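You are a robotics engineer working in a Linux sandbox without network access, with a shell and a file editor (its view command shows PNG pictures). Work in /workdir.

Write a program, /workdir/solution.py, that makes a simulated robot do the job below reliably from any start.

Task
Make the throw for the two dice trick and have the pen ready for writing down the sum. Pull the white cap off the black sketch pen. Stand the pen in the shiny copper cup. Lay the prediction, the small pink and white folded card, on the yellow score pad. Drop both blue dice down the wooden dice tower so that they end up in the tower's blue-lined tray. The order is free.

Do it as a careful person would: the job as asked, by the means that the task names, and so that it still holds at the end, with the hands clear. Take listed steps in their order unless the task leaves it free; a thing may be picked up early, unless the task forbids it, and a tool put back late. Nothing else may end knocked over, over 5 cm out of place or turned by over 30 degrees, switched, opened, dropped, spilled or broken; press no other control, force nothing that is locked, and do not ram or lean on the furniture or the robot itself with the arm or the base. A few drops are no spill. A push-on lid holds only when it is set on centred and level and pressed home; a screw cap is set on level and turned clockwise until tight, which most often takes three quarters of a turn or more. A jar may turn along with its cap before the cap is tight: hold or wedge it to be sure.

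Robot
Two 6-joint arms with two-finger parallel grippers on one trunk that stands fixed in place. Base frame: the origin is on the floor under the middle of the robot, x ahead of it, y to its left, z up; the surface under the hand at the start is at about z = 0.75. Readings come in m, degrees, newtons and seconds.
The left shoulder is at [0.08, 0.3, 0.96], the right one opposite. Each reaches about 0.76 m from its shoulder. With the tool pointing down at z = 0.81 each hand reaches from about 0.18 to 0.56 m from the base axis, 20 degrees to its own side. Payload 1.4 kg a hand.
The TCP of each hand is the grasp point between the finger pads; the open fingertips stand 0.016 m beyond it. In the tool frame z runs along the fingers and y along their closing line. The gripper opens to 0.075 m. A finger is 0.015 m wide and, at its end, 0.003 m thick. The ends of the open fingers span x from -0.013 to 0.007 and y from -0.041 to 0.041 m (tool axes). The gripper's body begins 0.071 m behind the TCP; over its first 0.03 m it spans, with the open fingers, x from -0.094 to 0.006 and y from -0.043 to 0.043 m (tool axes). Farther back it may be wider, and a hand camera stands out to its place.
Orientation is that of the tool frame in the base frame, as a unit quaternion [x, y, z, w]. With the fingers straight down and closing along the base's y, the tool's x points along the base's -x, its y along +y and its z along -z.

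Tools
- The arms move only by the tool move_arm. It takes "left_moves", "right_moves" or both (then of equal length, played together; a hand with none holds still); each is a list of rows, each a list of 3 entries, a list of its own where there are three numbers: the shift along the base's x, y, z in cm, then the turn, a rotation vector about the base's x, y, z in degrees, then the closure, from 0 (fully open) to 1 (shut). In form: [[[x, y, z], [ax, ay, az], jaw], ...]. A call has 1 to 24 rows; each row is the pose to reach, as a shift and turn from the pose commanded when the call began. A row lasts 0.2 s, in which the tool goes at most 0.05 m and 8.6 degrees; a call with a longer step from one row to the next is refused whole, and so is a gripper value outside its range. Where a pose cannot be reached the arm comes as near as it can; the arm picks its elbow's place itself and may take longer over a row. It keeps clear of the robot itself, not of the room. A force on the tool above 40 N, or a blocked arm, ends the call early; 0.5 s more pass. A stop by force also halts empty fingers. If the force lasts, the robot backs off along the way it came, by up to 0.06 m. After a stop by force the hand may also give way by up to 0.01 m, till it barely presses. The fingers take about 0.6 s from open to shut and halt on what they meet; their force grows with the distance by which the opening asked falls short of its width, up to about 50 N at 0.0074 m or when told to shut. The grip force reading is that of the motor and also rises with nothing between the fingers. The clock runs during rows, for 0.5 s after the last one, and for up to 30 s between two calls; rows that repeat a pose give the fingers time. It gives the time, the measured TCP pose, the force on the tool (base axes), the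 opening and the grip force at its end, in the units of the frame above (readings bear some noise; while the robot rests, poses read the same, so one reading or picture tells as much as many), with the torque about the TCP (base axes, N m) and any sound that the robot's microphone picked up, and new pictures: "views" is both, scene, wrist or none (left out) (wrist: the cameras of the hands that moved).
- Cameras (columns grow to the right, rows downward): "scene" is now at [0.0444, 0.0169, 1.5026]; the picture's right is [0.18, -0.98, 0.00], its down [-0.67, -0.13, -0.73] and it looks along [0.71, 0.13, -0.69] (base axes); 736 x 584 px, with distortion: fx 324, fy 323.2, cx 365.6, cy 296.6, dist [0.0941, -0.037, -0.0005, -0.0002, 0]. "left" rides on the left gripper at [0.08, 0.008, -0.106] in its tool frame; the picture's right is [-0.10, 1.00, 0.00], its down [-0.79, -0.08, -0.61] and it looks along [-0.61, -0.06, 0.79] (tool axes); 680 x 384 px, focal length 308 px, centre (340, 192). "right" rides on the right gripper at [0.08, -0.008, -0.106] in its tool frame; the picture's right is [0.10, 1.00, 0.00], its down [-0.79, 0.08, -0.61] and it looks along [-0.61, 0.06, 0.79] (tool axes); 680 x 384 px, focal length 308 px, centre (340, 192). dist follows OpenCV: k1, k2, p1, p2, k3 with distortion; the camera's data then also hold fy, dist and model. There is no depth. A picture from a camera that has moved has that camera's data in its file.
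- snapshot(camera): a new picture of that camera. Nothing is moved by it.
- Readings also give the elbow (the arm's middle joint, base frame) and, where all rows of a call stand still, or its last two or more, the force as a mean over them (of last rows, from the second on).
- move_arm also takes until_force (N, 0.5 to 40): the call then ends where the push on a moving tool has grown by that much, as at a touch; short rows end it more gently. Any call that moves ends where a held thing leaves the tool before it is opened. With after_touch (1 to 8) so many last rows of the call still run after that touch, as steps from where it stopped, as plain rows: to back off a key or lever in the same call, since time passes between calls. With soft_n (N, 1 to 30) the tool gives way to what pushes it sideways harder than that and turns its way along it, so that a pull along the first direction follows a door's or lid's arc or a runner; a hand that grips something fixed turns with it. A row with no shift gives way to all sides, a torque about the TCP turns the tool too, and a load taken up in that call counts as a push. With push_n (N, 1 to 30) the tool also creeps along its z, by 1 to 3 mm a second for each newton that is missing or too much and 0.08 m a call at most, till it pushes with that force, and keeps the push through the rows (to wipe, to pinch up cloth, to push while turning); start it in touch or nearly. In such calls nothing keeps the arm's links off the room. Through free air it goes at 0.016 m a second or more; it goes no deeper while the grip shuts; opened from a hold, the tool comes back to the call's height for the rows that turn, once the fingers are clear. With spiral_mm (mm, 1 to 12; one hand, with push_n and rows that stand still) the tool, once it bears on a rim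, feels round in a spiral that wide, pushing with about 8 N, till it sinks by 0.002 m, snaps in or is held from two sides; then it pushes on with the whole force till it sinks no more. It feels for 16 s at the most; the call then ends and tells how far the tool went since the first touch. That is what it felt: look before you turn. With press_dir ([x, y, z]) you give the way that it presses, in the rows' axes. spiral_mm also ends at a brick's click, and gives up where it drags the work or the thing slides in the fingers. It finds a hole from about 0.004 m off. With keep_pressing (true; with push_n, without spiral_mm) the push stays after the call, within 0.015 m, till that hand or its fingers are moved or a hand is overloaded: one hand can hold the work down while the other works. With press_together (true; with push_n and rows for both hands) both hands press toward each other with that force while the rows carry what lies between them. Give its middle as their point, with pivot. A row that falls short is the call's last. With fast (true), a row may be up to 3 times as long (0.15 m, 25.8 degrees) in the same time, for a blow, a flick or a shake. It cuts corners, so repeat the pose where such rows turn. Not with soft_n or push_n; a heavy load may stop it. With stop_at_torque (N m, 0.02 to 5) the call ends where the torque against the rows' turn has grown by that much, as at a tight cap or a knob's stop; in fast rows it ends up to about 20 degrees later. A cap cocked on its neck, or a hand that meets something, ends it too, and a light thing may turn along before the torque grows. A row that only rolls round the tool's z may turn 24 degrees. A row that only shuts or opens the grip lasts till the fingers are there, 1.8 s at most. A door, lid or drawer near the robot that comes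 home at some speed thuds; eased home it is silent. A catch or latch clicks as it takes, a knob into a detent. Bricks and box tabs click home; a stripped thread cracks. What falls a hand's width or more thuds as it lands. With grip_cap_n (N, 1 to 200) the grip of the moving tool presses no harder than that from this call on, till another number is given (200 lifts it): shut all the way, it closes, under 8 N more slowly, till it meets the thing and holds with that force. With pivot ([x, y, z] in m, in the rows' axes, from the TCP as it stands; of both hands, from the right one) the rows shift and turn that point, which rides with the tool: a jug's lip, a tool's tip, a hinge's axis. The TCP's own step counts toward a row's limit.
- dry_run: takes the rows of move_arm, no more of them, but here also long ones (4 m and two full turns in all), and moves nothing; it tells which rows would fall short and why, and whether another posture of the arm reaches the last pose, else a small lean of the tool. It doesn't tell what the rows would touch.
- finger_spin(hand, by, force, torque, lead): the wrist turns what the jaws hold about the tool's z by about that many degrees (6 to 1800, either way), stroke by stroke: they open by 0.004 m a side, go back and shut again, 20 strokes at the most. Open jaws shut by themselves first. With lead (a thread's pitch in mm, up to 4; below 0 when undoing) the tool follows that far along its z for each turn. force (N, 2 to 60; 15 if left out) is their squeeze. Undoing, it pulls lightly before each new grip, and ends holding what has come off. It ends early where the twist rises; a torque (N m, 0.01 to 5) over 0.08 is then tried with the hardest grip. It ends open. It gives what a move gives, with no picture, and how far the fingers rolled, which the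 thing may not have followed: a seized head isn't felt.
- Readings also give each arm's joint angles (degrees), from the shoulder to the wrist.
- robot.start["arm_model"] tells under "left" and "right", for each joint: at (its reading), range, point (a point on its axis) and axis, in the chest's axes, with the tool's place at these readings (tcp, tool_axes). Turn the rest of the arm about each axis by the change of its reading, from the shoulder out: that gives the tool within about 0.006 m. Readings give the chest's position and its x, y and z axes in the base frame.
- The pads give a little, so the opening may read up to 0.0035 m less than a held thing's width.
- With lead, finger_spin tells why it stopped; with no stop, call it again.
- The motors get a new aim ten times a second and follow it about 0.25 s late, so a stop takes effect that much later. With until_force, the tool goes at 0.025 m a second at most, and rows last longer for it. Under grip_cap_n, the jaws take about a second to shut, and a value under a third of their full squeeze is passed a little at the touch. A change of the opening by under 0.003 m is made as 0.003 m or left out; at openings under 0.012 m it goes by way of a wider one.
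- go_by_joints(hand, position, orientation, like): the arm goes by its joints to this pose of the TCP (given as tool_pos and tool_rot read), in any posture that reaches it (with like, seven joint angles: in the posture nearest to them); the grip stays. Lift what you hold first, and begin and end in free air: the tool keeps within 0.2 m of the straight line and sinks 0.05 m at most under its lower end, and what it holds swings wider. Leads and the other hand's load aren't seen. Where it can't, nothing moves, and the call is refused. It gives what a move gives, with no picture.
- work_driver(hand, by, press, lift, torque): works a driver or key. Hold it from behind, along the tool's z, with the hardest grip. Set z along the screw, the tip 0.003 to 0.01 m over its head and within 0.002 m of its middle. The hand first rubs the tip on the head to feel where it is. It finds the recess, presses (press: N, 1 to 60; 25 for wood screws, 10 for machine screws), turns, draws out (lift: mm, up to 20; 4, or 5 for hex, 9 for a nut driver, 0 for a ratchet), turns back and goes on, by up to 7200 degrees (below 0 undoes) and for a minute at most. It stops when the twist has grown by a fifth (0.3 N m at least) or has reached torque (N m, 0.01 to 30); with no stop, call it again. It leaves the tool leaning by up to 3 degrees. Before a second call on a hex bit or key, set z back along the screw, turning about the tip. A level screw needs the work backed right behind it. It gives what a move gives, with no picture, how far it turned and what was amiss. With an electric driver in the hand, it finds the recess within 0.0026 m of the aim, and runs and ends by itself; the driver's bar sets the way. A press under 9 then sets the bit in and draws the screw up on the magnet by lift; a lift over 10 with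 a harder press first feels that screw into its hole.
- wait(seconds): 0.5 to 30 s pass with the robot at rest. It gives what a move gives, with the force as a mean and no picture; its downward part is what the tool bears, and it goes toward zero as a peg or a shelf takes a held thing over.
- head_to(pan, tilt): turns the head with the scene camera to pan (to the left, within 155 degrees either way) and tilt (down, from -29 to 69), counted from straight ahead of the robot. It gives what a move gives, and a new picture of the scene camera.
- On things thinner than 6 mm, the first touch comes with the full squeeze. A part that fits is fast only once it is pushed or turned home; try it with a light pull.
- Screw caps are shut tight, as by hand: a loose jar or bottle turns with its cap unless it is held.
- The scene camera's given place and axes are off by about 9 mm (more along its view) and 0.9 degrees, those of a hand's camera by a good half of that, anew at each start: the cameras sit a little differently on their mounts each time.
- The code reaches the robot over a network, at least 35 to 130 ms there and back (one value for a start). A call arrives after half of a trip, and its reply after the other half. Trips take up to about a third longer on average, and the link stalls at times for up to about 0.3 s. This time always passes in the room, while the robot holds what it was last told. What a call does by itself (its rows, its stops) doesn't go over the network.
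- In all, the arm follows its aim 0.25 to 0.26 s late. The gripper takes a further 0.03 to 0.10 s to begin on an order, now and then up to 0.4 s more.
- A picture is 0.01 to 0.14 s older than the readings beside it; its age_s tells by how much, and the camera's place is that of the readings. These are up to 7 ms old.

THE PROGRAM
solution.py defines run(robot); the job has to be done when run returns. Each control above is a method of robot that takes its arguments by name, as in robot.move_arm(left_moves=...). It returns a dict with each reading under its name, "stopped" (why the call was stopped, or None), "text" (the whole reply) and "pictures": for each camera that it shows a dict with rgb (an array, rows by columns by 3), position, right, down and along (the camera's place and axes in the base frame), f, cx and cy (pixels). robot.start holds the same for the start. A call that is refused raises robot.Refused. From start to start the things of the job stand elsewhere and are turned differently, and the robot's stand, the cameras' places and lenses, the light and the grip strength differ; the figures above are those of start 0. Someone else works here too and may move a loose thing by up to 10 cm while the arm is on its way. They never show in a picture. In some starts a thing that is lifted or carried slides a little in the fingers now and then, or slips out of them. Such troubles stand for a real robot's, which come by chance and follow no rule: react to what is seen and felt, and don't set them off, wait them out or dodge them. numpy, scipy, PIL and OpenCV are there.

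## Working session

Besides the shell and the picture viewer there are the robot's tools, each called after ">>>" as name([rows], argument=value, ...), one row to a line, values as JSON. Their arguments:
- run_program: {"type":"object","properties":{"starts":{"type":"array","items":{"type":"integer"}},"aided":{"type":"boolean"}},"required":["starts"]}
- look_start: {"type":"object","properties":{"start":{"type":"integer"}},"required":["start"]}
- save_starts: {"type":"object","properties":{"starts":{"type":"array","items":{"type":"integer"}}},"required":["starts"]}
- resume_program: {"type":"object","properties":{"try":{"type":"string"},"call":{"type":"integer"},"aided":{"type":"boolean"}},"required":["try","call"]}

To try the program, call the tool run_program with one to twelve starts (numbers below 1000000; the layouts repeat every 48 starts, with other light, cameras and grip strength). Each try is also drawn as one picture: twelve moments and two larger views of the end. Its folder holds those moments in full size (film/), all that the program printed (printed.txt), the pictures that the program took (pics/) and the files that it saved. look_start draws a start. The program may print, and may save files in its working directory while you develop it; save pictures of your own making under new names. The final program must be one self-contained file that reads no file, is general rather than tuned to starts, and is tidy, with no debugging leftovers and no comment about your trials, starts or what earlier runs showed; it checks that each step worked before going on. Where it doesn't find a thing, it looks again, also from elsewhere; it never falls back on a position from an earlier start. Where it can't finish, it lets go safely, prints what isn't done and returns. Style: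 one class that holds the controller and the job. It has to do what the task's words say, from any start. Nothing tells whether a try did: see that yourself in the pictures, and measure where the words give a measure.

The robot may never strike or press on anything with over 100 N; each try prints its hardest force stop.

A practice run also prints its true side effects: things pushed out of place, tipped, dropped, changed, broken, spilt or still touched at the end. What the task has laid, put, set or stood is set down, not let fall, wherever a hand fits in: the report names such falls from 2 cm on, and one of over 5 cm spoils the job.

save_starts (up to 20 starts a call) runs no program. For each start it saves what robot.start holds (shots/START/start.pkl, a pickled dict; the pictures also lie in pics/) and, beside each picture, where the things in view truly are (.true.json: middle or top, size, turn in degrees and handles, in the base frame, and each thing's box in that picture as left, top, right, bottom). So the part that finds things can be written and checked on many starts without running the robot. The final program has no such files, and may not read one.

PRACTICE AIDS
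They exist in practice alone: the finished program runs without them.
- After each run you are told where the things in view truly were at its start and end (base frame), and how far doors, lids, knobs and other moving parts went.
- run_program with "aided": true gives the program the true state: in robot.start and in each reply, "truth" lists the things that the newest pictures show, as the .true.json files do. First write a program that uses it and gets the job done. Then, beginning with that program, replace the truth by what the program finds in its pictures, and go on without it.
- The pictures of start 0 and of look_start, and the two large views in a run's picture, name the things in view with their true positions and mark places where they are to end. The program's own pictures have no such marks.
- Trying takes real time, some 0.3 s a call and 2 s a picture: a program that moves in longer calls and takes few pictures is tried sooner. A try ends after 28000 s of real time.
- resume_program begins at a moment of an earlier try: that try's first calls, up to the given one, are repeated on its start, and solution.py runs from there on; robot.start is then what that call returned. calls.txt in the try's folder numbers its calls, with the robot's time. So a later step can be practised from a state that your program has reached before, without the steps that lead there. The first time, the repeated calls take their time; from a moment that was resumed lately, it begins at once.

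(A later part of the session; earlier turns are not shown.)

View /workdir/view/c.png

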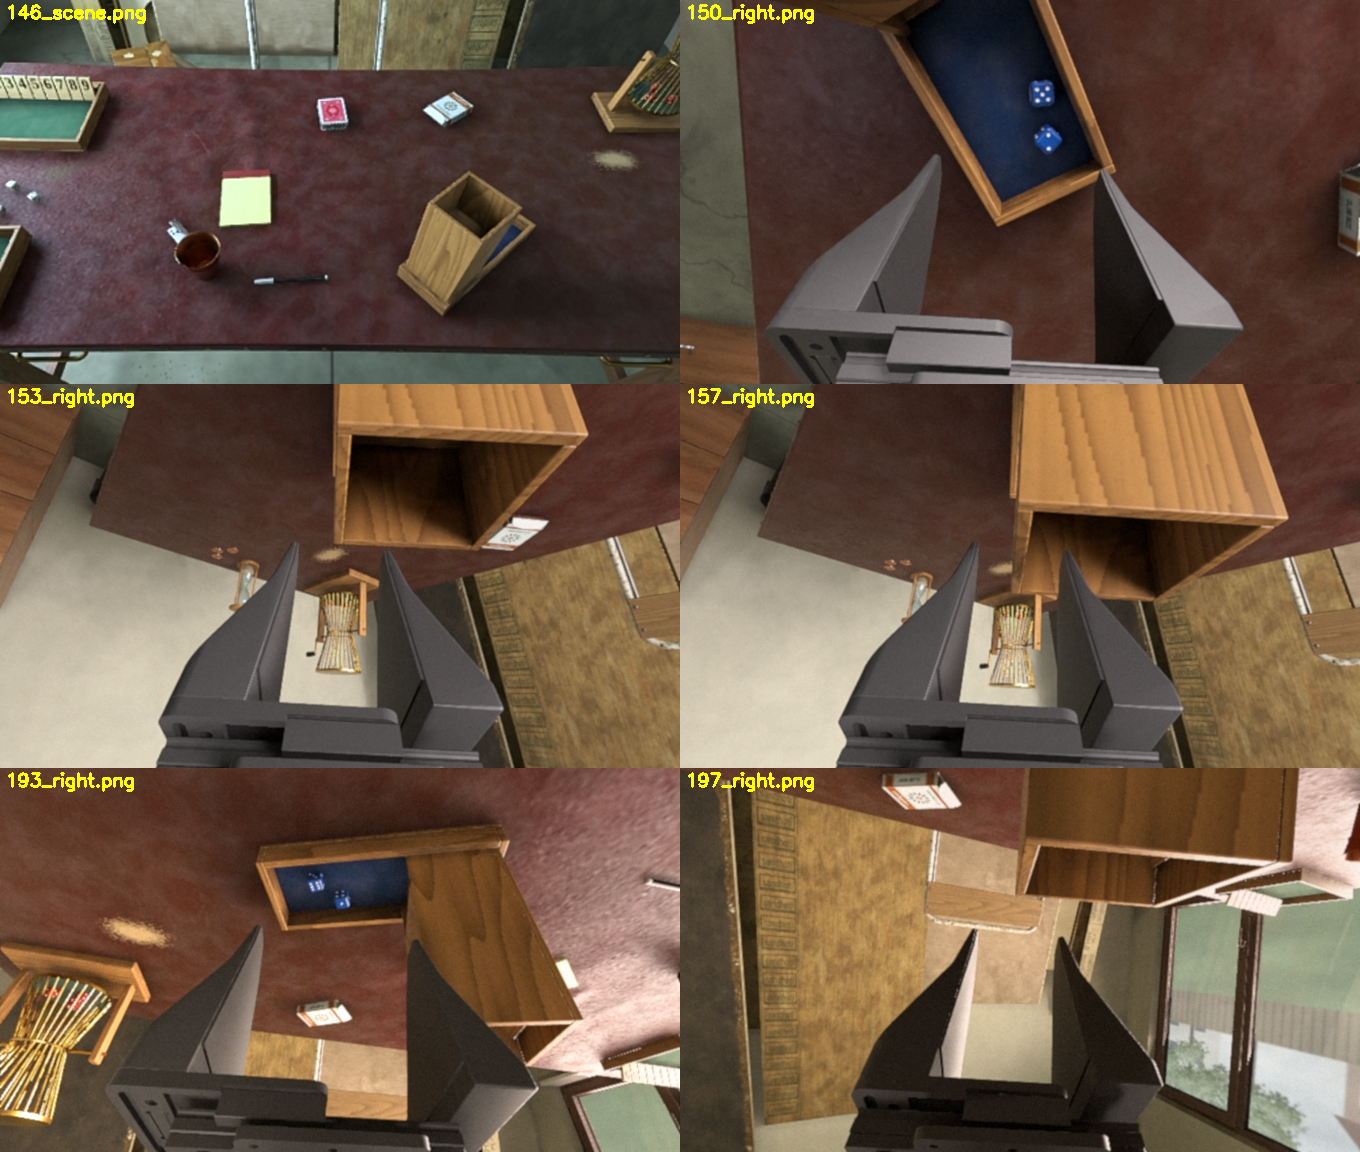

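```bash
cd /workdir; sed -n 1,480p solution.py
```

```text
"""Two dice trick: dice down the tower, card on the pad, pen uncapped and stood in the cup.

The arms and cameras are only roughly calibrated, so every hand picture is matched against the
head camera's picture of the mottled table top. That refines a model of the joint and mount errors,
and all things and poses are then handled in one true frame (metres, degrees).

The job is a loop: survey the table, check each part of the job in the pictures, and work on the first open one.
The tower is slid aside where a lively die could jump out of reach, or has got behind it, and put back afterwards.
"""
from collections import Counter, namedtuple
from contextlib import suppress
from itertools import product

import cv2
import numpy as np
from scipy.optimize import least_squares
from scipy.sparse.csgraph import dijkstra
from scipy.spatial.distance import cdist
from scipy.spatial.transform import Rotation

HANDS = ("left", "right")
SIDE = {"left": 1, "right": -1}
OTHER = {"left": "right", "right": "left"}
TABLE = 0.75
MOST_STEPS, MOST_SETBACKS, MOST_SLIDES = 40, 8, 3
UP = np.array([0.0, 0.0, 1.0])

# The arm: six joints, from the shoulder to the wrist.
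UPPER_ARM, FOREARM, WRIST, ELBOW_BEND = 0.264, 0.2522, 0.074, 13.76
WRIST_TO_TCP = np.array([0.044, 0.0, 0.1663])
JOINT_LOW = np.array([-140.0, -84.0, 31.0, -85.0, 6.0, -114.0])
JOINT_HIGH = np.array([140.0, 114.0, 168.0, 85.0, 174.0, 114.0])
JOINT_FRICTION = np.array([0.15, 0.6, 0.4, 0.25, 0.28, 0.28])
JOINT_PLAY = np.array([0.15, 0.12, 0.15, 0.25, 0.25, 0.3])
JOINT_SWEEP = np.radians([0.55, 0.55, 0.45, 0.25, 0.18, 0.11])
PARKED = np.array([-70.0, 4.0, 104.0, 66.0, 90.0, 0.0])
FULL_OPENING = 0.075
FINGERTIP = np.array([(0.006, 0.0, 0.0155), (-0.005, 0.0, 0.015)])
PINCH, PINCH_IN_AIR = np.array([0.001, 0.0, 0.01]), np.array([-0.001, 0.0, 0.006])
PALM = np.array([-0.03, 0.0, -0.045])
SIGHT = np.array([-0.42, 0.0, 0.91])
HOVER, SKIM = 0.05, 0.01
MARGIN, WIDE_BERTH = 0.004, 0.03
TRUNK = [(np.array([0.0, 0.0, 0.8]), np.eye(3), np.array([0.17, 0.45, 0.078]), 0.0),
         (np.array([0.0, 0.0, 1.2]), np.eye(3), 0.4 * UP, 0.08),
         (np.array([0.06, 0.3, 0.91]), np.eye(3), 0.09 * UP, 0.07),
         (np.array([0.06, -0.3, 0.91]), np.eye(3), 0.09 * UP, 0.07)]

# Expected size of the calibration errors. Head: turn and shift of its camera. Each arm: joint
# zeros, sag under torque, play under gravity, turn and shift of its camera.
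HEAD_ERROR = [0.6, 0.6, 0.6, 0.005, 0.005, 0.012]
ARM_ERROR = [0.8, 0.8, 0.8, 2.0, 2.0, 3.5, 0.05, 0.08, 0.3, 0.3, 0.15, 0.15,
             0.35, 0.35, 0.35, 0.0035, 0.0035, 0.007]
ERROR_SIZE = np.array(HEAD_ERROR + ARM_ERROR + ARM_ERROR)
ERROR_PART = {"scene": slice(0, 6), "left": slice(6, 24), "right": slice(24, 42)}

# The map of the table top.
MAP_CORNER, MAP_CELL, MAP_SHAPE = np.array([0.16, -0.72]), 0.002, (420, 720)
TABLE_RED, CLUTTER_HEIGHT = 0.42, 0.03
SEARCH_SPOTS = [np.array([x, y, TABLE]) for x, y in ((0.42, 0.36), (0.66, 0.36), (0.68, 0.1), (0.42, 0.1),
                                                     (0.42, -0.16), (0.66, -0.16), (0.68, -0.42), (0.42, -0.42))]

# The things. Like a pose of the TCP, a place is a point and axes; its point is level with the underside.
DIE = 0.018
CUP_RIM, CUP_FOOT, CUP_HEIGHT, CUP_FLOOR = 0.039, 0.022, 0.081, 0.004
PAD_HALF, PAD_BINDING, PAD_HEIGHT = (0.0525, 0.065), 0.018, 0.008
CARD_HALF, LEAF_LENGTH, LEAF_SLOPE = (0.022, 0.0145), 0.029, 60.0
PEN_LENGTH, PEN_RADIUS, BARREL_END = 0.128, 0.004, 0.104
CAP_LENGTH, CAP_RADIUS = 0.034, 0.005
TRAY_HALF, TRAY_HEIGHT, TRAY_FLOOR, TRAY_WALL = (0.056, 0.135), 0.03, 0.008, 0.008
SHAFT_MIDDLE, SHAFT_HALF, SHAFT_HEIGHT = 0.079, 0.048, 0.23
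BAFFLE_END, OVER_TRAY = np.array([0.0, 0.089, 0.18]), np.array([0.0, -0.09, 0.074])


# ---------------------------------------------------------------------------- geometry

def rot_x(degrees):
    c, s = np.cos(np.radians(degrees)), np.sin(np.radians(degrees))
    return np.array([[1, 0, 0], [0, c, -s], [0, s, c]])


def rot_y(degrees):
    c, s = np.cos(np.radians(degrees)), np.sin(np.radians(degrees))
    return np.array([[c, 0, s], [0, 1, 0], [-s, 0, c]])


def rot_z(degrees):
    c, s = np.cos(np.radians(degrees)), np.sin(np.radians(degrees))
    return np.array([[c, -s, 0], [s, c, 0], [0, 0, 1]])


def rot_vector(vector):
    return cv2.Rodrigues(np.radians(vector))[0]


def turn_between(before, after):
    """Rotation vector, in degrees about the base's axes, from one orientation to another."""
    return Rotation.from_matrix(after @ before.T).as_rotvec(degrees=True)


def wrap(degrees, period=360.0):
    return (degrees + period / 2) % period - period / 2


def heading_of(vector):
    return np.degrees(np.arctan2(vector[1], vector[0]))


def length(vector):
    return float(np.linalg.norm(vector))


def placed(pose, points):
    return points @ pose[1].T + pose[0]


def chain(outer, inner):
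    return placed(outer, inner[0]), outer[1] @ inner[1]


def undo(pose):
    return -pose[0] @ pose[1], pose[1].T


def raised(pose, rise):
    return pose[0] + rise * UP, pose[1]


def drawn_back(pose, stroke):
    """A pose of the TCP shifted level, against the way that the fingers point."""
    return pose[0] - stroke * rot_z(heading_of(pose[1][:, 2]))[:, 0], pose[1]


def between(start, end, count):
    """Poses in even steps on the straight way from one pose to another, without the first."""
    turn = turn_between(start[1], end[1])
    return [(start[0] + share * (end[0] - start[0]), rot_vector(share * turn) @ start[1])
            for share in np.linspace(0, 1, count + 1)[1:]]


def lying(point, heading, level=TABLE):
    return np.array([point[0], point[1], level]), rot_z(heading)


def first(option):
    return option[0]


def tool_axes(heading, tilt=0.0, roll=0.0):
    """Fingers tilted from straight down toward a heading; unrolled, they close level."""
    return rot_z(heading) @ rot_y(180.0 - tilt) @ rot_z(roll)


def arm_base(hand):
    return np.array([0.06, 0.3 * SIDE[hand], 0.96])


def range_from(hand, point):
    return length((point[:2] - arm_base(hand)[:2]))


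def hands_by_range(point):
    return sorted(HANDS, key=lambda hand: range_from(hand, point))


def bearing_from(hand, point):
    return heading_of(point[:2] - arm_base(hand)[:2])


def arm_chain(hand, joints):
    """Shoulder, elbow, the two wrist joints, the axis of the second, the TCP and the tool's axes."""
    side = SIDE[hand]
    swing = rot_z(-side * joints[0])
    shoulder = arm_base(hand) + 0.02 * swing[:, 0]
    elbow = shoulder + UPPER_ARM * swing @ rot_y(joints[1])[:, 2]
    pitch_joint = elbow + FOREARM * swing @ rot_y(joints[1] + joints[2] - ELBOW_BEND)[:, 2]
    pitched = swing @ rot_y(joints[1] + joints[2] + joints[3])
    yaw_joint = pitch_joint + WRIST * pitched[:, 2]
    axes = pitched @ rot_x(-side * (joints[4] - 90.0)) @ rot_z(-side * joints[5])
    return shoulder, elbow, pitch_joint, yaw_joint, -pitched[:, 0], yaw_joint + axes @ WRIST_TO_TCP, axes


def forward(hand, joints):
    return arm_chain(hand, joints)[-2:]


def inverse(hand, position, axes):
    """The joint angles for a pose of the TCP, or None where it is out of reach."""
    side = SIDE[hand]
    wrist = position - axes @ WRIST_TO_TCP - arm_base(hand)
    swing = heading_of(wrist)
    local = rot_z(-swing) @ axes
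    pitch = np.degrees(np.arctan2(local[0, 2], local[2, 2])) % 360
    yaw = -np.degrees(np.arcsin(np.clip(local[1, 2], -1, 1)))
    roll = heading_of((rot_y(pitch) @ rot_x(yaw)).T @ local[:, 0])
    out = np.hypot(wrist[0], wrist[1]) - 0.02 - WRIST * np.sin(np.radians(pitch))
    up = wrist[2] - WRIST * np.cos(np.radians(pitch))
    cosine = (out ** 2 + up ** 2 - UPPER_ARM ** 2 - FOREARM ** 2) / (2 * UPPER_ARM * FOREARM)
    if abs(cosine) > 1:
        return None
    bend = np.arccos(cosine)
    lift = np.degrees(np.arctan2(out, up) - np.arctan2(FOREARM * np.sin(bend), UPPER_ARM + FOREARM * cosine))
    elbow = np.degrees(bend) + ELBOW_BEND
    return np.array([-side * swing, lift, elbow, pitch - lift - elbow, 90.0 - side * yaw, -side * roll])


def solve(hand, position, axes):
    """The joint angles for a pose of the TCP, or None where they would leave their ranges."""
    joints = inverse(hand, position, axes)
    return joints if joints is not None and (JOINT_LOW < joints).all() and (joints < JOINT_HIGH).all() else None


def gravity_torques(hand, joints):
    """Rough torque of the arm's weight on the shoulder, the elbow and the first two wrist joints."""
    shoulder, elbow, pitch_joint, yaw_joint, yaw_axis, _, axes = arm_chain(hand, joints)
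    centres = np.array([(shoulder + elbow) / 2, (elbow + pitch_joint) / 2, (pitch_joint + yaw_joint) / 2,
                        yaw_joint, yaw_joint + 0.06 * axes[:, 2]])
    weights = np.array([14.0, 10.0, 4.5, 4.0, 6.0])
    pitch_axis = rot_z(-SIDE[hand] * joints[0])[:, 1]
    hinges = ((shoulder, pitch_axis, 0), (elbow, pitch_axis, 1), (pitch_joint, pitch_axis, 2),
              (yaw_joint, SIDE[hand] * yaw_axis, 4))
    levers = [(weights[link:] @ (centres[link:] - point), axis) for point, axis, link in hinges]
    return np.array([lever[0] * axis[1] - lever[1] * axis[0] for lever, axis in levers])


def joint_errors(errors, torques):
    """How far the joints truly stand from their readings."""
    offsets = errors[:6].copy()
    offsets[1:5] += (errors[6:10] + [0.04, 0.06, 0.15, 0.15]) * torques
    offsets[3:5] += (errors[10:12] + 0.1) * np.tanh(torques[2:] / 0.05)
    return offsets


def box(low, high):
    return np.array(list(product(*zip(low, high))), float)


def ring(radius, height, count=20):
    angles = np.linspace(0, 2 * np.pi, count, endpoint=False)
    return np.stack([radius * np.cos(angles), radius * np.sin(angles), np.full(count, height)], axis=1)


def finger_solids(opening):
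    """Convex pieces of the fingers and the gripper's body, in the tool frame."""
    tip = [(6, 0, 15.5), (6, 3, 15.5), (-4, 0, 15), (-4, 3, 15)]
    waist = [(6, 0, -10), (6, 7.3, -10), (-29.5, 0, -10)]
    root = [(6, 23.5, -50), (6, 25, -70), (6, 0, -70), (-70, 0, -50), (-94, 0, -60), (-94, 25, -60)]
    solids = [(np.array(piece) / 1000 + [0, opening / 2, 0]) * [1, side, 1]
              for side in (1, -1) for piece in (tip + waist, waist + root)]
    return solids + [box((-0.094, -0.05, -0.09), (0.006, 0.05, -0.064))]


def hand_spheres(opening, mount):
    """Spheres (x, y, z, radius) that cover the hand and its camera, in the tool frame."""
    finger = np.array([(5, 1.5, 14, 2), (-7, 1.5, 13, 3), (2, 3, 0, 4), (0, 5, -15, 6), (-2, 9, -32, 9),
                       (-5, 13, -55, 12), (-17, 3, 0, 4), (-28, 4, -15, 6), (-42, 7, -34, 9),
                       (-62, 10, -52, 11), (-84, 13, -65, 12), (-35, 13, -58, 13)]) / 1000
    finger = finger + [0, opening / 2, 0, 0]
    rail = [(x, y, -0.078, 0.016) for x in (-0.008, -0.044, -0.08) for y in (-0.03, 0.0, 0.03)]
    motors = [(-0.044, 0, -0.11, 0.032), (-0.044, 0, -0.165, 0.034), (-0.08, 0, -0.10, 0.018)]
    stalk = [(x, 0, -0.116, 0.008) for x in (0.0, 0.025, 0.05, 0.07)]
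    camera = mount[0] + box((-0.011, -0.011, -0.023), (0.011, 0.011, -0.001)) @ mount[1]
    return np.vstack([finger, finger * [1, -1, 1, 1], rail, motors, stalk, np.c_[camera, np.full(8, 0.002)]])


def arm_spheres(hand, joints, on_hand):
    """Spheres that cover the arm from the elbow on, in the base frame; those on the hand come first."""
    _, elbow, pitch_joint, yaw_joint, yaw_axis, position, axes = arm_chain(hand, joints)
    links = [(*(yaw_joint + 0.055 * yaw_axis), 0.04), (*pitch_joint, 0.045), (*elbow, 0.055)]
    links += [(*(elbow + share * (pitch_joint - elbow)), 0.042) for share in (0.25, 0.5, 0.75)]
    return np.vstack([np.c_[on_hand[:, :3] @ axes.T + position, on_hand[:, 3]], links])


def arm_solids(hand, joints):
    """Convex solids that cover the arm up to the gripper's body, in the base frame."""
    shoulder, elbow, pitch_joint, yaw_joint, yaw_axis, *pose = arm_chain(hand, joints)
    ball = np.vstack([ring(0.7, -0.7, 8), ring(1, 0, 12), ring(0.7, 0.7, 8), UP, -UP])
    links = ((shoulder, elbow, 0.07), (elbow, pitch_joint, 0.06), (pitch_joint, yaw_joint + 0.055 * yaw_axis, 0.052))
    on_hand = (box((-0.1, -0.045, -0.21), (0.0, 0.045, -0.08)), box((0.0, -0.025, -0.14), (0.105, 0.025, -0.095)))
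    return ([np.vstack([start + radius * ball, end + radius * ball]) for start, end, radius in links] +
            [placed(pose, solid) for solid in on_hand])


def solid_distance(solid, points):
    """Distance of points from a block: centre, axes, half sizes and the radius round its z axis."""
    centre, axes, half, radius = solid
    beyond = np.abs((points - centre) @ axes) - half
    flat = np.linalg.norm(np.maximum(beyond[:, :2], 0), axis=1) + np.minimum(beyond[:, :2].max(axis=1), 0) - radius
    return np.hypot(np.maximum(flat, 0), np.maximum(beyond[:, 2], 0)) + np.minimum(np.maximum(flat, beyond[:, 2]), 0)


def share_hidden(points, camera, solids):
    """The share of some points that solids hide, or nearly hide, from a camera."""
    lines = np.linspace(points, [camera], 16)[1:].reshape(-1, 3)
    gaps = np.reshape([solid_distance(solid, lines) for solid in solids], (-1, len(points)))
    return (gaps < 0.01).any(axis=0).mean()


# ---------------------------------------------------------------------------- pictures

def ramp(values, low, high):
    return np.clip((values - low) / (high - low), 0, 1)


def disc(radius):
    return cv2.getStructuringElement(cv2.MORPH_ELLIPSE, (2 * radius + 1,) * 2)


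def make_view(picture, zoom=1, rows=None):
    """A picture, or some of its zoomed rows, without distortion and split into log colour ratios and brightness."""
    lens = np.array([[picture["f"], 0, picture["cx"]], [0, picture.get("fy", picture["f"]), picture["cy"]], [0, 0, 1]])
    rgb = np.asarray(picture["rgb"], np.float32)
    rows = rows or range(zoom * len(rgb))
    zoomed = np.array([[zoom, 0, 0], [0, zoom, -rows[0]], [0, 0, 1]]) @ lens
    if zoom != 1 or "dist" in picture:
        maps = cv2.initUndistortRectifyMap(lens, np.array(picture.get("dist", [0.0] * 5), float), None, zoomed,
                                           (zoom * rgb.shape[1], len(rows)), cv2.CV_32FC1)
        rgb = cv2.remap(rgb, *maps, cv2.INTER_LINEAR)
    smooth = cv2.GaussianBlur(rgb, (0, 0), 0.9) + 4
    return {"lens": zoomed, "red": np.log(smooth[..., 0] / smooth[..., 1]), "light": smooth[..., 1].copy(),
            "warm": np.log(smooth[..., 1] / smooth[..., 2]), "colours": {}, "grounds": {}, "zoom": zoom,
            "valid": np.ones(rgb.shape[:2], np.float32), "at": np.array(picture["position"], float),
            "axes": np.array([picture["right"], picture["down"], picture["along"]], float)}


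def project(view, points):
    seen = (points - view["at"]) @ view["axes"].T @ view["lens"].T
    return seen[..., :2] / np.maximum(seen[..., 2:], 0.005)


def sight_lines(view, pixels):
    """Directions, in the camera's own axes, through pixels."""
    return np.c_[pixels, np.ones(len(pixels))] @ np.linalg.inv(view["lens"]).T


def onto_level(at, directions, height):
    return at + directions * (height - at[2]) / np.minimum(directions[:, 2:], -1e-3)


def map_points(cells):
    return np.c_[MAP_CORNER + MAP_CELL * np.asarray(cells, float), np.full(len(cells), TABLE)]


def map_range(point):
    """The distance of each cell of the map from a point."""
    rows, columns = np.ogrid[:MAP_SHAPE[0], :MAP_SHAPE[1]]
    row, column = (point[:2] - MAP_CORNER) / MAP_CELL
    return np.hypot(rows - row, columns - column) * MAP_CELL


def map_distance(taken):
    """The distance of each cell of the map from the nearest one that is taken."""
    return cv2.distanceTransform(np.uint8(~taken), cv2.DIST_L2, 5).clip(0, 500) * MAP_CELL


def map_cells(points):
    cells = np.rint((np.atleast_2d(points)[:, :2] - MAP_CORNER) / MAP_CELL).astype(int)
    return tuple(np.clip(cells, 0, np.array(MAP_SHAPE) - 1).T)


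def to_map(view, image, height=TABLE):
    """An image laid flat on a level plane: rows run along x, columns along y."""
    plane = np.array([[0, MAP_CELL, MAP_CORNER[0]], [MAP_CELL, 0, MAP_CORNER[1]], [0, 0, height]])
    plane[:, 2] -= view["at"]
    warp = view["lens"] @ view["axes"] @ plane
    flat = cv2.warpPerspective(image, warp, MAP_SHAPE[::-1], flags=cv2.INTER_LINEAR | cv2.WARP_INVERSE_MAP)
    rows, columns = np.ogrid[:MAP_SHAPE[0], :MAP_SHAPE[1]]
    return flat * (warp[2, 0] * columns + warp[2, 1] * rows + warp[2, 2] > 0.02)


def paint(image, view, solids, value, margin=0):
    """Draws the outlines of convex solids, filled, into an image."""
    for solid in solids:
        ahead = solid[(solid - view["at"]) @ view["axes"][2] > 0.01]
        if len(ahead):
            hull = cv2.convexHull(np.clip(project(view, ahead), -4000, 4000).astype(np.int32))
            cv2.fillConvexPoly(image, hull, value)
            cv2.polylines(image, [hull], True, value, 2 * margin + 1)
    return image


def bare_table(view):
    red, warm = view["red"], view["warm"]
    bare = (red > 0.24) & (red + warm < 1.3) & (warm > -0.3) & (warm < np.minimum(1.2 * red - 0.1, 0.45))
    return bare.astype(np.float32) * view["valid"]


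def head_view(picture, rows=None):
    """The head's picture, enlarged, and rid of a green cast that would make the table look grey."""
    view = make_view(picture, 2, rows)
    view["red"] += max(TABLE_RED - np.median(view["red"][bare_table(view) > 0]), 0)
    return view


def table_points(view):
    """Points all over the table top: the convex hull of the largest stretch of its colour."""
    bare = cv2.morphologyEx(bare_table(view).astype(np.uint8), cv2.MORPH_OPEN, np.ones((13, 13)))
    outline = max(cv2.findContours(bare, cv2.RETR_EXTERNAL, cv2.CHAIN_APPROX_SIMPLE)[0], key=cv2.contourArea)
    inside = cv2.fillConvexPoly(np.zeros_like(bare), cv2.convexHull(outline), 1)
    pixels = np.argwhere(inside[::6, ::6])[:, ::-1] * 6
    return onto_level(view["at"], sight_lines(view, pixels) @ view["axes"], TABLE)


def table_pattern(view, farthest=2.0):
    """The table top's mottling on the map, with even contrast, and where it is known."""
    known = to_map(view, cv2.erode(bare_table(view), np.ones((9, 9)))) > 0.99
    known = (known & (map_range(view["at"]) < farthest)).astype(np.float32)
    red = to_map(view, view["red"]).astype(np.float32)

    def local_mean(image, size):
        return cv2.GaussianBlur(image * known, (0, 0), size) / (cv2.GaussianBlur(known, (0, 0), size) + 1e-3)

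    detail = local_mean(red, 1.2) - local_mean(red, 4.5)
    return np.clip(detail / (local_mean(np.abs(detail), 8) + 0.003), -2.5, 2.5) * known, known


def match_patches(seen, reference, reach, most=70, half=14):
    """Map cells of patches of one table pattern, and where they lie in another."""
    (pattern, known), (target, target_known) = seen, reference
    size, border = 2 * half + 1, half + reach
    usable = (cv2.blur(known, (size, size)) > 0.7) & (cv2.blur(target_known, (size, size)) > 0.5)
    target = np.pad(target, border)
    cells = np.argwhere(usable[half:-half:6, half:-half:6]) * 6 + half
    sources, found = [], []
    for row, column in cells[np.random.default_rng(0).permutation(len(cells))[:most]]:
        fit = cv2.matchTemplate(target[row:row + 2 * border + 1, column:column + 2 * border + 1],
                                pattern[row - half:row + half + 1, column - half:column + half + 1],
                                cv2.TM_CCOEFF_NORMED)
        i, j = np.unravel_index(fit.argmax(), fit.shape)
        if fit[i, j] > 0.4 and 0 < min(i, j) and max(i, j) < 2 * reach:
            peak = [(a - c) / (2 * min(a - 2 * b + c, -1e-6)) for a, b, c in (fit[i - 1:i + 2, j], fit[i, j - 1:j + 2])]
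            sources.append((row, column))
            found.append((row + i - reach + peak[0], column + j - reach + peak[1]))
    return np.array(sources, float), np.array(found, float)


def agreeing_matches(sources, found, tolerance):
    """Only the matches that one view of a plane explains."""
    if len(sources) < 10:
        return [], []
    _, agree = cv2.findHomography(sources, found, cv2.RANSAC, tolerance)
    agree = np.zeros(len(sources), bool) if agree is None else agree.ravel() > 0
    if agree.sum() < max(10, 0.3 * len(sources)):
        return [], []
    return map_points(sources[agree]), map_points(found[agree])


def climb(score, start, steps, rounds=4):
    """Pattern search for a high score; returns the score and its place."""
    best, steps = np.array(start, float), np.array(steps, float)
    top, tried = score(best), set()
    moves = [move for move in product(*[(1, -1, 0) if step else (0,) for step in steps]) if 0 < np.abs(move).sum() < 3]
    for _ in range(rounds):
        for _ in range(12):
            before = top
            for move in moves:
                trial = best + move * steps
                if (key := tuple(trial.round(7))) not in tried and (value := score(trial)) > top:
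                    top, best = value, trial
                tried.add(key)
            if top == before:
                break
        steps = steps / 2
    return top, best


def sample(image, pixels):
    pixels = np.asarray(pixels, np.float32).reshape(-1, 1, 2)
    return cv2.remap(image, pixels, None, cv2.INTER_LINEAR, borderMode=cv2.BORDER_REPLICATE)[:, 0]


def camera_shift(views, mount):
    """How far a hand's camera sits from its given place, by the open fingers' outline, and how clear that is."""
    corners = np.array([(6, 21.3, -45), (6, 7.3, -10), (6, 5.4, 0), (6, 3.4, 12), (6, 1.5, 15.5), (2, 0, 15.3),
                        (-4, 0, 14), (-15, 0, 4), (-29, 0, -9.5)]) / 1000 + [0, FULL_OPENING / 2, 0]
    stations = np.linspace(0, len(corners) - 1, 57)
    outline = np.stack([np.interp(stations, np.arange(len(corners)), corners[:, k]) for k in range(3)], axis=1)
    images = [np.dstack([view["red"], view["warm"], 0.3 * np.log(view["light"])]) for view in views]

    def contrast(shift, gap):
```

```bash
cd /workdir; sed -n 481,940p solution.py
```

```text
        steps = []
        for side in (1, -1):
            edge = project({"at": mount[0] + shift, "axes": mount[1], "lens": views[0]["lens"]}, outline * [1, side, 1])
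            along = np.gradient(edge, axis=0)
            outward = gap * along[:, ::-1] * [-1, 1] / np.linalg.norm(along, axis=1, keepdims=True)
            steps += [sample(image, edge + outward) - sample(image, edge - outward) for image in images]
        return np.tanh(np.linalg.norm(steps, axis=-1) / 0.35).mean()

    grid = np.array(list(product(range(-5, 6), range(-5, 6), range(-4, 5)))) * [0.0025, 0.0025, 0.006] @ mount[1]
    shift = max(grid, key=lambda s: contrast(s, 5.0))
    axes = mount[1] * [[1], [1], [3]]
    for gap, step in ((4.0, 0.001), (1.8, 0.0005)):
        quality, more = climb(lambda s: contrast(shift + s @ axes, gap), np.zeros(3), [step] * 3)
        shift = shift + more @ axes
    return shift, quality


# ---------------------------------------------------------------------------- things

def block(half, low, high, middle=(0.0, 0.0)):
    return box((-half[0], -half[1], low), (half[0], half[1], high)) + [*middle, 0.0]


def rod(start, end, radius):
    """A round rod that lies along x."""
    return np.vstack([ring(radius, x, 8)[:, ::-1] for x in (start, end)]) + CAP_RADIUS * UP


HINGE = np.array([(-CARD_HALF[0], -CARD_HALF[1], 0.001), (CARD_HALF[0], -CARD_HALF[1], 0.001)])
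CARD = [block(CARD_HALF, 0, 0.001),
        np.vstack([HINGE, HINGE + LEAF_LENGTH * rot_x(LEAF_SLOPE)[:, 1], HINGE + 0.026 * rot_x(45)[:, 1]])]
CUBE = block((DIE / 2, DIE / 2), 0, DIE)
TOWER = [block((SHAFT_HALF, SHAFT_HALF), 0, SHAFT_HEIGHT, (0, SHAFT_MIDDLE)), block(TRAY_HALF, 0, TRAY_HEIGHT)]
OPEN_TOWER = [block((SHAFT_HALF, SHAFT_HALF), 0, BAFFLE_END[2], (0, SHAFT_MIDDLE)), TOWER[1]] + [
    block((SHAFT_HALF, 0.001), 0, SHAFT_HEIGHT - 0.004, (0, SHAFT_HALF - 0.003)) @ rot_z(turn) + [0, SHAFT_MIDDLE, 0]
    for turn in range(0, 360, 90)]
LINING = block((TRAY_HALF[0] - TRAY_WALL, 0.07), 0.018, 0.018, (0, -0.055))
TRAY_SPOTS = list(product((-0.035, 0.0, 0.035), (-0.115, -0.075, -0.035, 0.005), [0.018]))
FOOTPRINT = np.array(list(product(np.linspace(-1, 1, 5), np.linspace(-1, 1, 10), [0]))) * [*TRAY_HALF, 0]
STRAYS = np.array(list(product((-0.13, 0.0, 0.13), (-0.15, -0.22, -0.3), [0.0])))
CUP = np.vstack([ring(CUP_FOOT, 0), ring(CUP_RIM, CUP_HEIGHT)])
PAD = block((PAD_HALF[0], PAD_HALF[1] + PAD_BINDING), 0, PAD_HEIGHT)
PAD_MIDDLE = block(np.array(PAD_HALF) - 0.014, PAD_HEIGHT, PAD_HEIGHT)
PAD_SURROUNDS = block(PAD.max(axis=0) + 0.01, 0, PAD_HEIGHT)
BARREL, PLUG = rod(0, PEN_LENGTH, PEN_RADIUS), rod(0, 0.005, PEN_RADIUS)
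CAP = rod(-CAP_LENGTH / 2, CAP_LENGTH / 2, CAP_RADIUS)
CAP_ON = rod(BARREL_END, BARREL_END + CAP_LENGTH, CAP_RADIUS)
PEN = np.vstack([BARREL[:8], CAP_ON[8:]])

# body: its convex solids. parts: solids, colour and weight of what is matched in pictures. period: the turn
# after which it looks the same. mark: what stands out best. least: the likeness from which it counts as found.
Kind = namedtuple("Kind", "body parts period mark shade least")
KINDS = {
    "tower": Kind(TOWER, [(TOWER, "tower", 0.8), ([LINING], "lining", 0.2)], 360, TOWER[0], "wood", 0.45),
    "cup": Kind([CUP], [([ring(CUP_RIM, CUP_HEIGHT)], "copper", 1)], 0, block((0.03, 0.03), CUP_HEIGHT, CUP_HEIGHT),
                "copper", 0.5),
    "pad": Kind([PAD], [([block(PAD_HALF, 0, PAD_HEIGHT)], "white", 1)], 180, block((0.06, 0.06), 0, 0), "white", 0.65),
    "die": Kind([CUBE], [([CUBE], "blue", 1)], 90, block((DIE / 2, DIE / 2), DIE / 2, DIE / 2), "blue", 0.45),
    "pen": Kind([PEN], [([PEN], "thin", 0.6), ([CAP_ON], "ivory", 0.4)], 360, PEN, "thin", 0.45),
    "barrel": Kind([BARREL], [([BARREL], "thin", 0.8), ([PLUG], "ivory", 0.2)], 360, BARREL, "thin", 0.45),
    "card": Kind(CARD, [(CARD, "pale", 1)], 360, block((0.017, 0.017), 0.01, 0.01), "pale", 0.58),
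    "cap": Kind([CAP], [([CAP], "ivory", 1)], 180, CAP, "ivory", 0.55),
}
TARGETS, DICE = ("tower", "cup", "pad"), ("first die", "second die")


def kind_of(name):
    return KINDS[name.split()[-1]]


def body_of(name, place):
    return [placed(place, solid) for solid in kind_of(name).body]


def middle_of(name, place):
    return placed(place, kind_of(name).mark.mean(axis=0))


def radius_of(name):
    return np.ptp(np.vstack(kind_of(name).body), axis=0).max() / 2


def bounds(name, place):
    """Blocks that cover a thing; the tower's mouth is left open."""
    if name == "cup":
        return [(placed(place, (share - 1 / 6) * CUP_HEIGHT * UP), place[1], CUP_HEIGHT / 6 * UP,
                 CUP_FOOT + share * (CUP_RIM - CUP_FOOT)) for share in (1 / 3, 2 / 3, 1)]
    return [(placed(place, (solid.min(axis=0) + solid.max(axis=0)) / 2), place[1], np.ptp(solid, axis=0) / 2, 0.0)
            for solid in (OPEN_TOWER if name == "tower" else kind_of(name).body)]


def ground(view, name):
    """A channel of a view as it would be with nothing on the table."""
    if name not in view["grounds"]:
        bare = bare_table(view)
        small = [cv2.resize(image, None, fx=0.125, fy=0.125, interpolation=cv2.INTER_AREA)
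                 for image in (view[name] * bare, bare)]
        total, weight = (cv2.GaussianBlur(image, (0, 0), 3) + 0.02 * cv2.GaussianBlur(image, (0, 0), 12) +
                         1e-4 * (image.mean() + 1e-3) for image in small)
        view["grounds"][name] = cv2.resize(total / weight, bare.shape[::-1])
    return view["grounds"][name]


def off_median(image):
    """How far each pixel, of values from -1 to 7, lies above the median of its neighbourhood."""
    small = cv2.resize(image, None, fx=0.5, fy=0.5, interpolation=cv2.INTER_AREA)
    median = cv2.medianBlur(np.uint8(np.clip(32 * small + 32.5, 0, 255)), 27)
    return image - cv2.resize(median.astype(np.float32) / 32 - 1, image.shape[::-1])


def colour(view, name):
    """How well each pixel has a named colour, from 0 to 1."""
    red, warm, light = view["red"], view["warm"], view["light"]
    halo = disc(view["zoom"])

    def of(other):
        return colour(view, other)

    def excess(channel):
        return view[channel] - ground(view, channel)

    recipes = {
        "grey": lambda: ramp(red / ground(view, "red"), 0.85, 0.5) * ramp(red + warm, -0.6, -0.3),
        "gain": lambda: light / ground(view, "light"),
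        "pale": lambda: cv2.erode(of("grey") * ramp(of("gain"), 0.5, 0.85), halo),
        "white": lambda: cv2.erode(of("grey") * ramp(of("gain"), 1.3, 1.9), halo),
        "dull": lambda: ramp(off_median(red), -0.08, -0.22),
        "stark": lambda: ramp(np.abs(off_median(np.log(light))), 0.25, 0.5) * ramp(red, 0.45, 0.3),
        "thin": lambda: np.maximum(of("dull"), of("stark")),
        "ivory": lambda: cv2.erode(ramp(off_median(np.log(light)), 0.25, 0.6) * ramp(red, 0.4, 0.25), halo),
        "lining": lambda: ramp(red + warm, 0.1, -0.3),
        "blue": lambda: cv2.morphologyEx(of("lining"), cv2.MORPH_CLOSE, np.ones((5, 5))),
        "pips": lambda: ramp(cv2.morphologyEx(np.log(light + 20), cv2.MORPH_TOPHAT, disc(4)), 0.1, 0.24) * of("blue"),
        "spotted": lambda: cv2.erode(cv2.dilate(of("pips"), disc(6)), disc(3)),
        "copper": lambda: ramp(excess("red") + excess("warm"), 0.2, 0.55) * ramp(red, 0.4, 0.6),
        "wood": lambda: ramp(excess("warm") - excess("red"), 0.1, 0.25) * ramp(red, 0.06, 0.14),
        "tower": lambda: np.maximum(of("wood"), ramp(red + warm, 0.3, 0.0) * ramp(of("gain"), 2, 1.5)),
    }
    if name not in view["colours"]:
        view["colours"][name] = recipes[name]().astype(np.float32)
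    return view["colours"][name]


def paper_of(pad, view):
    """Where a view shows the pad's middle, and where the pad has the yellow that prevails there."""
    middle, whole = (paint(np.zeros_like(view["valid"]), view, [placed(pad, solid)], 1) * view["valid"] > 0
                     for solid in (PAD_MIDDLE, PAD_SURROUNDS))
    if middle.sum() < 100:
        return middle, whole
    yellow, light = view["warm"] - view["red"], view["light"]
    covered = (yellow < np.median(yellow[middle]) - 0.1) | ((yellow < 0.1) & (light < 0.88 * np.median(light[middle])))
    return middle, whole & ~covered


def without_paper(pad, view):
    """A view in which the pad doesn't count as pale, so that the card stands out against it."""
    pale = colour(view, "pale") * cv2.erode(np.uint8(~paper_of(pad, view)[1]), disc(view["zoom"]))
    return {**view, "colours": {**view["colours"], "pale": pale}}


def evidence(view, solids, name, unsure=()):
    """A colour's vote and the share that can be seen, within the outlines of convex solids and round them."""
    outlines = [project(view, solid) for solid in solids]
    corners = np.vstack(outlines)
    band = int(np.clip(0.25 * np.sqrt(cv2.contourArea(cv2.convexHull(corners.astype(np.float32)))), 4, 18))
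    low, high = corners.min(axis=0).astype(int) - band - 1, corners.max(axis=0).astype(int) + band + 2
    start, end = np.maximum(low, 0), np.minimum(high, view["valid"].shape[::-1])
    if (end <= start).any() or (high - low).max() > 1200:
        return np.zeros((2, 2))
    inside, around = np.zeros((2, *(high - low)[::-1]), np.uint8)
    for outline in outlines:
        hull = cv2.convexHull(np.rint((outline - low) * 16).astype(np.int32))
        cv2.fillConvexPoly(inside, hull, 255, cv2.LINE_AA, 4)
        cv2.polylines(around, [hull], True, 255, 2 * band, cv2.LINE_AA, 4)
    around = cv2.subtract(around, inside)
    for solid in unsure:
        cv2.fillConvexPoly(around, cv2.convexHull(np.rint(project(view, solid) - low).astype(np.int32)), 0)
    window = np.s_[start[1]:end[1], start[0]:end[0]]
    crop = np.s_[start[1] - low[1]:end[1] - low[1], start[0] - low[0]:end[0] - low[0]]
    valid = view["valid"][window]
    vote = (colour(view, name)[window] - 0.5) * valid
    return np.array([[np.vdot(image, mask[crop].astype(np.float32)) / (cv2.sumElems(mask)[0] + 1)
                      for image in (vote, valid)] for mask in (inside, around)])


def telling_views(name, place, views):
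    """The cup is known by its mouth, which has to be seen from above."""
    lines = [view["at"] - middle_of(name, place) for view in views] if name == "cup" else [UP] * len(views)
    return [view for view, line in zip(views, lines) if line[2] > 0.4 * length(line)]


def likeness(name, place, views, sharpness=2):
    """From 0 to 1: how well a thing's colours fill its outline and, with some `sharpness`, end at it."""
    unsure, total = body_of(name, place) if name == "cup" else [], 0.0
    for solids, shade, weight in kind_of(name).parts:
        votes = np.zeros((2, 2))
        for view in telling_views(name, place, views):
            votes += evidence(view, [placed(place, solid) for solid in solids], shade, unsure)
        fill, spill = votes[:, 0] / np.maximum(votes[:, 1], 0.5)
        total += weight * (0.5 + fill) * (0.5 - spill) ** sharpness
    return total


def share_seen(name, place, views):
    shares = [evidence(view, body_of(name, place), "gain")[0, 1] for view in telling_views(name, place, views)]
    return max(shares, default=0.0)


def fit_place(name, views, middle, headings=None, level=TABLE):
    """The best likeness and place of a thing whose mark lies near a point."""
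    kind = kind_of(name)
    size, centre = np.ptp(kind.mark, axis=0)[:2], kind.mark.mean(axis=0)
    steps = np.r_[size / 4, np.clip(12 * size.min() / size.max(), 3, 12) * (kind.period > 0)]

    def improve(place, steps, rounds):
        def varied(values):
            return chain(place, lying(centre + [*values[:2], 0] - rot_z(values[2]) @ centre, values[2], 0.0))

        quality, values = climb(lambda values: likeness(name, varied(values), views), np.zeros(3), steps, rounds)
        return quality, varied(values)

    headings = np.arange(0, max(kind.period, 1), 30) if headings is None else headings
    rough = [improve(lying(middle - rot_z(heading) @ centre, heading, level), steps * [1, 1, 0], 2)
             for heading in headings]
    return max((improve(place, steps, 5) for _, place in sorted(rough, key=first)[-3:]), key=first)


def without_slide(name, place, last):
    """A rod with a hidden end seems to slide along itself; where it lies on its last line, that is taken back."""
    aside = placed(undo(last), middle_of(name, place))[1]
    turn = wrap(heading_of(place[1][:, 0]) - heading_of(last[1][:, 0]), 180)
    if abs(aside) > 0.01 or abs(turn) > 10:
        return place
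    centre = kind_of(name).mark.mean(axis=0)
    return chain(last, lying(centre + [0, aside, 0] - rot_z(turn) @ centre, turn, 0.0))


def find(name, views, region, count=3):
    """Likenesses and places of what looks like a thing in a region of the map."""
    kind = kind_of(name)
    half = np.ptp(kind.mark, axis=0)[:2] / 2 / MAP_CELL
    reach = int(1.8 * half.max()) + 4
    grid = np.stack(np.mgrid[-reach:reach + 1, -reach:reach + 1], axis=-1)
    turns = [0] if half[0] == half[1] else np.arange(0, 180, 25 * half[1] / half[0] + 4)
    low, high = TABLE + kind.mark[:, 2].min(), TABLE + kind.mark[:, 2].max()
    flat = np.mean([np.minimum(to_map(view, shade * view["valid"], low),
                               1 - to_map(view, (1 - shade) * view["valid"], high))
                    for view in views for shade in [colour(view, kind.shade)]], axis=0)
    best, best_turn = np.zeros((2, *MAP_SHAPE))
    for turn in turns:
        beyond = (np.abs(grid @ rot_z(turn)[:2, :2]) - half).max(axis=-1)
        inside, around = beyond < 0, (beyond > 1) & (beyond < 3 + 0.6 * half.min())
        answer = cv2.filter2D(flat, -1, (inside / inside.sum() - around / around.sum()).astype(np.float32)) * region
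        best, best_turn = np.maximum(answer, best), np.where(answer > best, turn, best_turn)
    found = []
    while len(found) < count and best.max() > 0.12:
        cell = np.unravel_index(best.argmax(), best.shape)
        turn, middle = best_turn[cell], map_points([cell])[0]
        headings = np.arange(turn, turn + kind.period, 180) if len(turns) > 1 else None
        found.append(fit_place(name, views, middle, headings))
        best[map_range(middle) < 0.008 + 1.4 * half.max() * MAP_CELL] = 0
    return found


# ---------------------------------------------------------------------------- grasps

def pinch(point, heading, tilt, floor=None, lean=0.0):
    """The pose of the TCP, in a thing's frame, with the fingertips round a point and `floor` above its underside."""
    axes = rot_x(lean) @ tool_axes(heading, tilt)
    position = np.array(point, float) - axes @ (PINCH_IN_AIR if floor is None else PINCH)
    if floor is not None:
        position[2] = floor - (FINGERTIP @ axes.T)[:, 2].min()
    return position, axes


# Costs and grasps. The card is taken by the faces of its raised leaf, the pen with the fingertips on the table.
TILTS = (0, 15, 30, 42, 52)
DIE_GRASPS = [((wrap(heading, 90) / 20) ** 2 + tilt / 60, pinch((0, 0, DIE / 2), heading, tilt, 0.002))
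              for heading in range(0, 360, 15) for tilt in TILTS if heading % 90 != 45]
CARD_GRASPS = [(abs(tilt) / 60 + cost, pinch((0, 0, 0.018), heading, tilt, floor, lean))
               for heading in (0, 180) for tilt in (-30, -15) + TILTS
               for cost, floor, lean in ((0, 0.007, 0), (4, 0.014, 0), (5, 0.01, 15), (5, 0.01, -15),
                                         (9, 0.013, 28), (9, 0.013, -28))]
PEN_GRASPS = [(tilt / 60 + 100 * abs(along - 0.06), pinch((along, 0, PEN_RADIUS), heading, tilt, -0.002))
              for along in (0.06, 0.025, 0.095) for heading in (0, 180) for tilt in TILTS]
RIM_GRASPS = [(tilt / 60 + abs(wall) / 45, chain(lying((0, SHAFT_MIDDLE), wall, SHAFT_HEIGHT),
                                                 pinch((0, 0.003 - SHAFT_HALF, 0), heading, tilt, -0.02)))
              for wall in (0, 90, -90) for heading in (0, 180) for tilt in (*TILTS, 60)]
BUTT = np.array([0.024, 0.0, PEN_RADIUS])
BUTT_GRASPS = [(abs(tilt - 40) / 20, pinch(BUTT, 0, tilt, -0.002)) for tilt in (35, 40, 48)]
CAP_GRASP = pinch((BARREL_END + 0.021, 0, CAP_RADIUS), 180, 52)
CAP_SEAT = np.array([BARREL_END + CAP_LENGTH / 2, 0.0, 0.0]), np.eye(3)
TIP_GRASP = pinch((BARREL_END - 0.012, 0, CAP_RADIUS), 180, 55)
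NO_LOAD = np.zeros((0, 4))
OPENINGS = {"die": 0.05, "card": 0.048, "pen": 0.036, "barrel": 0.036, "cap": 0.03, "tower": 0.04}
HELD_WIDTHS = {"die": (0.012, 0.027), "card": (0.004, 0.014), "pen": (0.003, 0.011), "barrel": (0.003, 0.011),
               "cap": (0.004, 0.013), "tower": (0.002, 0.013)}
DROP_OPENING = 0.03
FALLS = (0.036, 0.043, 0.055, 0.07)
UNGUARDED = 14
RAKE_TIP = np.array([0.012, 0.0, -0.005])
STROKES = (0.07, 0.04, 0.025)
PULLS = (0.07, 0.1)


def opening_for(name):
    return OPENINGS[name.split()[-1]]


def load_spheres(name, grasp):
    """Spheres that mark out a held thing, in the tool frame."""
    points = np.vstack(kind_of(name).body)
    corners = box(points.min(axis=0), points.max(axis=0))
    centres = placed(undo(grasp), np.vstack([corners, (corners + corners.mean(axis=0)) / 2]))
    return np.c_[centres, np.full(len(centres), 0.001)]


def hardship(hand, pose, clearance, rise):
    """How awkward it is to come down onto a pose; infinite where it can't be done."""
    postures = []
    for step in {0.0, rise}:
        postures.append(solve(hand, *raised(pose, step)))
        if postures[-1] is None:
            return np.inf
    gap, slack = min(map(clearance, postures)), np.minimum(postures - JOINT_LOW, JOINT_HIGH - postures).min()
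    return np.inf if gap < 0.002 else 3 * ramp(gap, 0.025, 0.0) ** 2 + ramp(slack, 15, 0)


class DiceTrick:
    """Controls the robot and does the job."""

    def __init__(self, robot):
        self.robot = robot
        self.reading = robot.start
        self.random = np.random.default_rng(0)
        self.errors = np.zeros(len(ERROR_SIZE))
        self.certainty = np.diag(1 / ERROR_SIZE)
        self.play = {hand: np.zeros(6) for hand in HANDS}
        self.aim = {hand: self.read_joints(hand) for hand in HANDS}
        self.closure = {hand: 0.0 for hand in HANDS}
        self.given_mount = {hand: self.read_mount(hand) for hand in HANDS}
        self.given_head = self.backdrop = self.table = None
        self.table_top = self.work_area = self.within_reach = self.room = self.clutter = None
        self.places, self.held = {}, {}
        self.doubts = []
        self.capped, self.tower_trail = True, []
        self.delivered = Counter()
        self.parts = {"both dice down the tower, into its tray": (self.dice_are_thrown, self.throw_die),
                      "the tower in its place": (self.tower_is_home, self.put_tower_back),
                      "the card on the pad": (self.card_is_laid, self.lay_card),
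                      "the cap off the pen and the pen in the cup": (self.pen_is_stood, self.stand_pen)}
        self.part, self.done = None, {}
        self.setbacks, self.past_setbacks = 0, Counter()

    # ------------------------------------------------------------------------ calibration

    def read_joints(self, hand):
        return np.delete(np.array(self.reading[hand + "_joint angles"], float), 2)

    def read_mount(self, hand):
        picture = self.reading["pictures"][hand]
        axes = Rotation.from_quat(self.reading[hand + "_tool_rot"]).as_matrix()
        return ((np.array(picture["position"]) - self.reading[hand + "_tool_pos"]) @ axes,
                np.array([picture["right"], picture["down"], picture["along"]]) @ axes)

    def opening(self, hand):
        return self.reading[hand + "_width"]

    def holds(self, hand):
        return self.opening(hand) > 0.002

    def offsets(self, hand, joints):
        return joint_errors(self.errors[ERROR_PART[hand]], gravity_torques(hand, joints)) + self.play[hand]

    def joints(self, hand):
        read = self.read_joints(hand)
        return read + self.offsets(hand, read)

    def pose(self, hand):
        return forward(hand, self.joints(hand))

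    def mount(self, hand):
        """Place and axes of a hand's camera in the tool frame."""
        errors, (at, axes) = self.errors[ERROR_PART[hand]], self.given_mount[hand]
        return at + errors[15:] @ axes, axes @ rot_vector(errors[12:15]).T

    def camera(self, name):
        """Place and axes of a camera in the base frame."""
        if name == "scene":
            errors, (at, axes) = self.errors[ERROR_PART[name]], self.given_head
            return {"at": at + errors[3:] @ axes, "axes": axes @ rot_vector(errors[:3]).T}
        (position, tool), (at, axes) = self.pose(name), self.mount(name)
        return {"at": position + tool @ at, "axes": axes @ tool.T}

    def refine(self, hand, misfit):
        """Fits the errors, and the present play of one arm, to a measurement and to all earlier ones.

        Returns the square root of the errors' information matrix with the measurement in it.
        """
        before, sizes = self.errors.copy(), np.r_[JOINT_PLAY, ERROR_SIZE]

        def residuals(values):
            self.play[hand], self.errors = np.split(values * sizes, [6])
            play = np.sign(values[:6]) * np.sqrt(4 * np.log1p(values[:6] ** 2 / 4))
            return np.r_[play, self.certainty @ (self.errors - before), misfit()]

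        fit = least_squares(residuals, np.r_[np.zeros(6), before] / sizes, method="lm", xtol=1e-4, ftol=1e-4)
        residuals(fit.x)
        return np.linalg.qr(fit.jac / sizes, mode="r")[6:, 6:]

    def calibrate_mount(self, hand, views):
        """Measures the camera's place on the hand from pictures of the open fingers."""
        given, axes = self.given_mount[hand][0], self.mount(hand)[1]
        shift, quality = camera_shift(views, (given, axes))
        if quality > 0.45:
            seen, noise = axes @ (given + shift), [0.0004, 0.0004, 0.0015]
            self.certainty = self.refine(hand, lambda: (self.mount(hand)[1] @ self.mount(hand)[0] - seen) / noise)

    def register(self, hand, view):
        """Refines the calibration by laying a hand's picture of the table over the head's."""
        before = self.errors.copy()
        for reach, tolerance in ((32, 4.0), (6, 1.2)):
            view.update(self.camera(hand))
            self.backdrop.update(self.camera("scene"))
            matches = match_patches(table_pattern(view, 0.42), table_pattern(self.backdrop), reach)
            seen, known = agreeing_matches(*matches, tolerance)
            self.errors = before
            if not len(seen):
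                continue
            lines = {hand: (seen - view["at"]) @ view["axes"].T,
                     "scene": (known - self.backdrop["at"]) @ self.backdrop["axes"].T}
            noise = np.sqrt(len(seen) / 10) * (0.0007 + 0.004 * np.linalg.norm(seen - view["at"], axis=1))[:, None]

            def misfit():
                ends = [onto_level(camera["at"], lines[name] @ camera["axes"], TABLE)
                        for name in lines for camera in [self.camera(name)]]
                return ((ends[0] - ends[1])[:, :2] / noise).ravel()

            certainty = self.refine(hand, misfit)
        if len(seen) and length(np.r_[self.certainty @ (self.errors - before), self.play[hand] / JOINT_PLAY]) < 7:
            self.certainty = certainty
        else:
            self.errors, self.play[hand] = before, np.zeros(6)
        view.update(self.camera(hand))

    def prepare(self):
        """Clears the head's sight of the table and calibrates the cameras and arms against one another."""
        for hand in HANDS:
            self.drive(hand, [solve(hand, np.array([0.27, 0.3 * SIDE[hand], 0.93]), tool_axes(0)), PARKED])
        self.reading = self.robot.head_to(pan=0, tilt=55)
        self.backdrop = head_view(self.reading["pictures"]["scene"])
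        self.given_head = self.backdrop["at"], self.backdrop["axes"]
        self.table = table_points(self.backdrop)
        parked, self.reading = self.reading, self.robot.start
        views = {hand: [self.hand_view(hand)] for hand in HANDS}
        self.reading = parked
        self.survey()
        for hand in HANDS:
            for point in ((0.45, 0.0), (0.65, 0.12 * SIDE[hand])):
                if self.go_to_see(hand, lying(point, 0)[0]):
```

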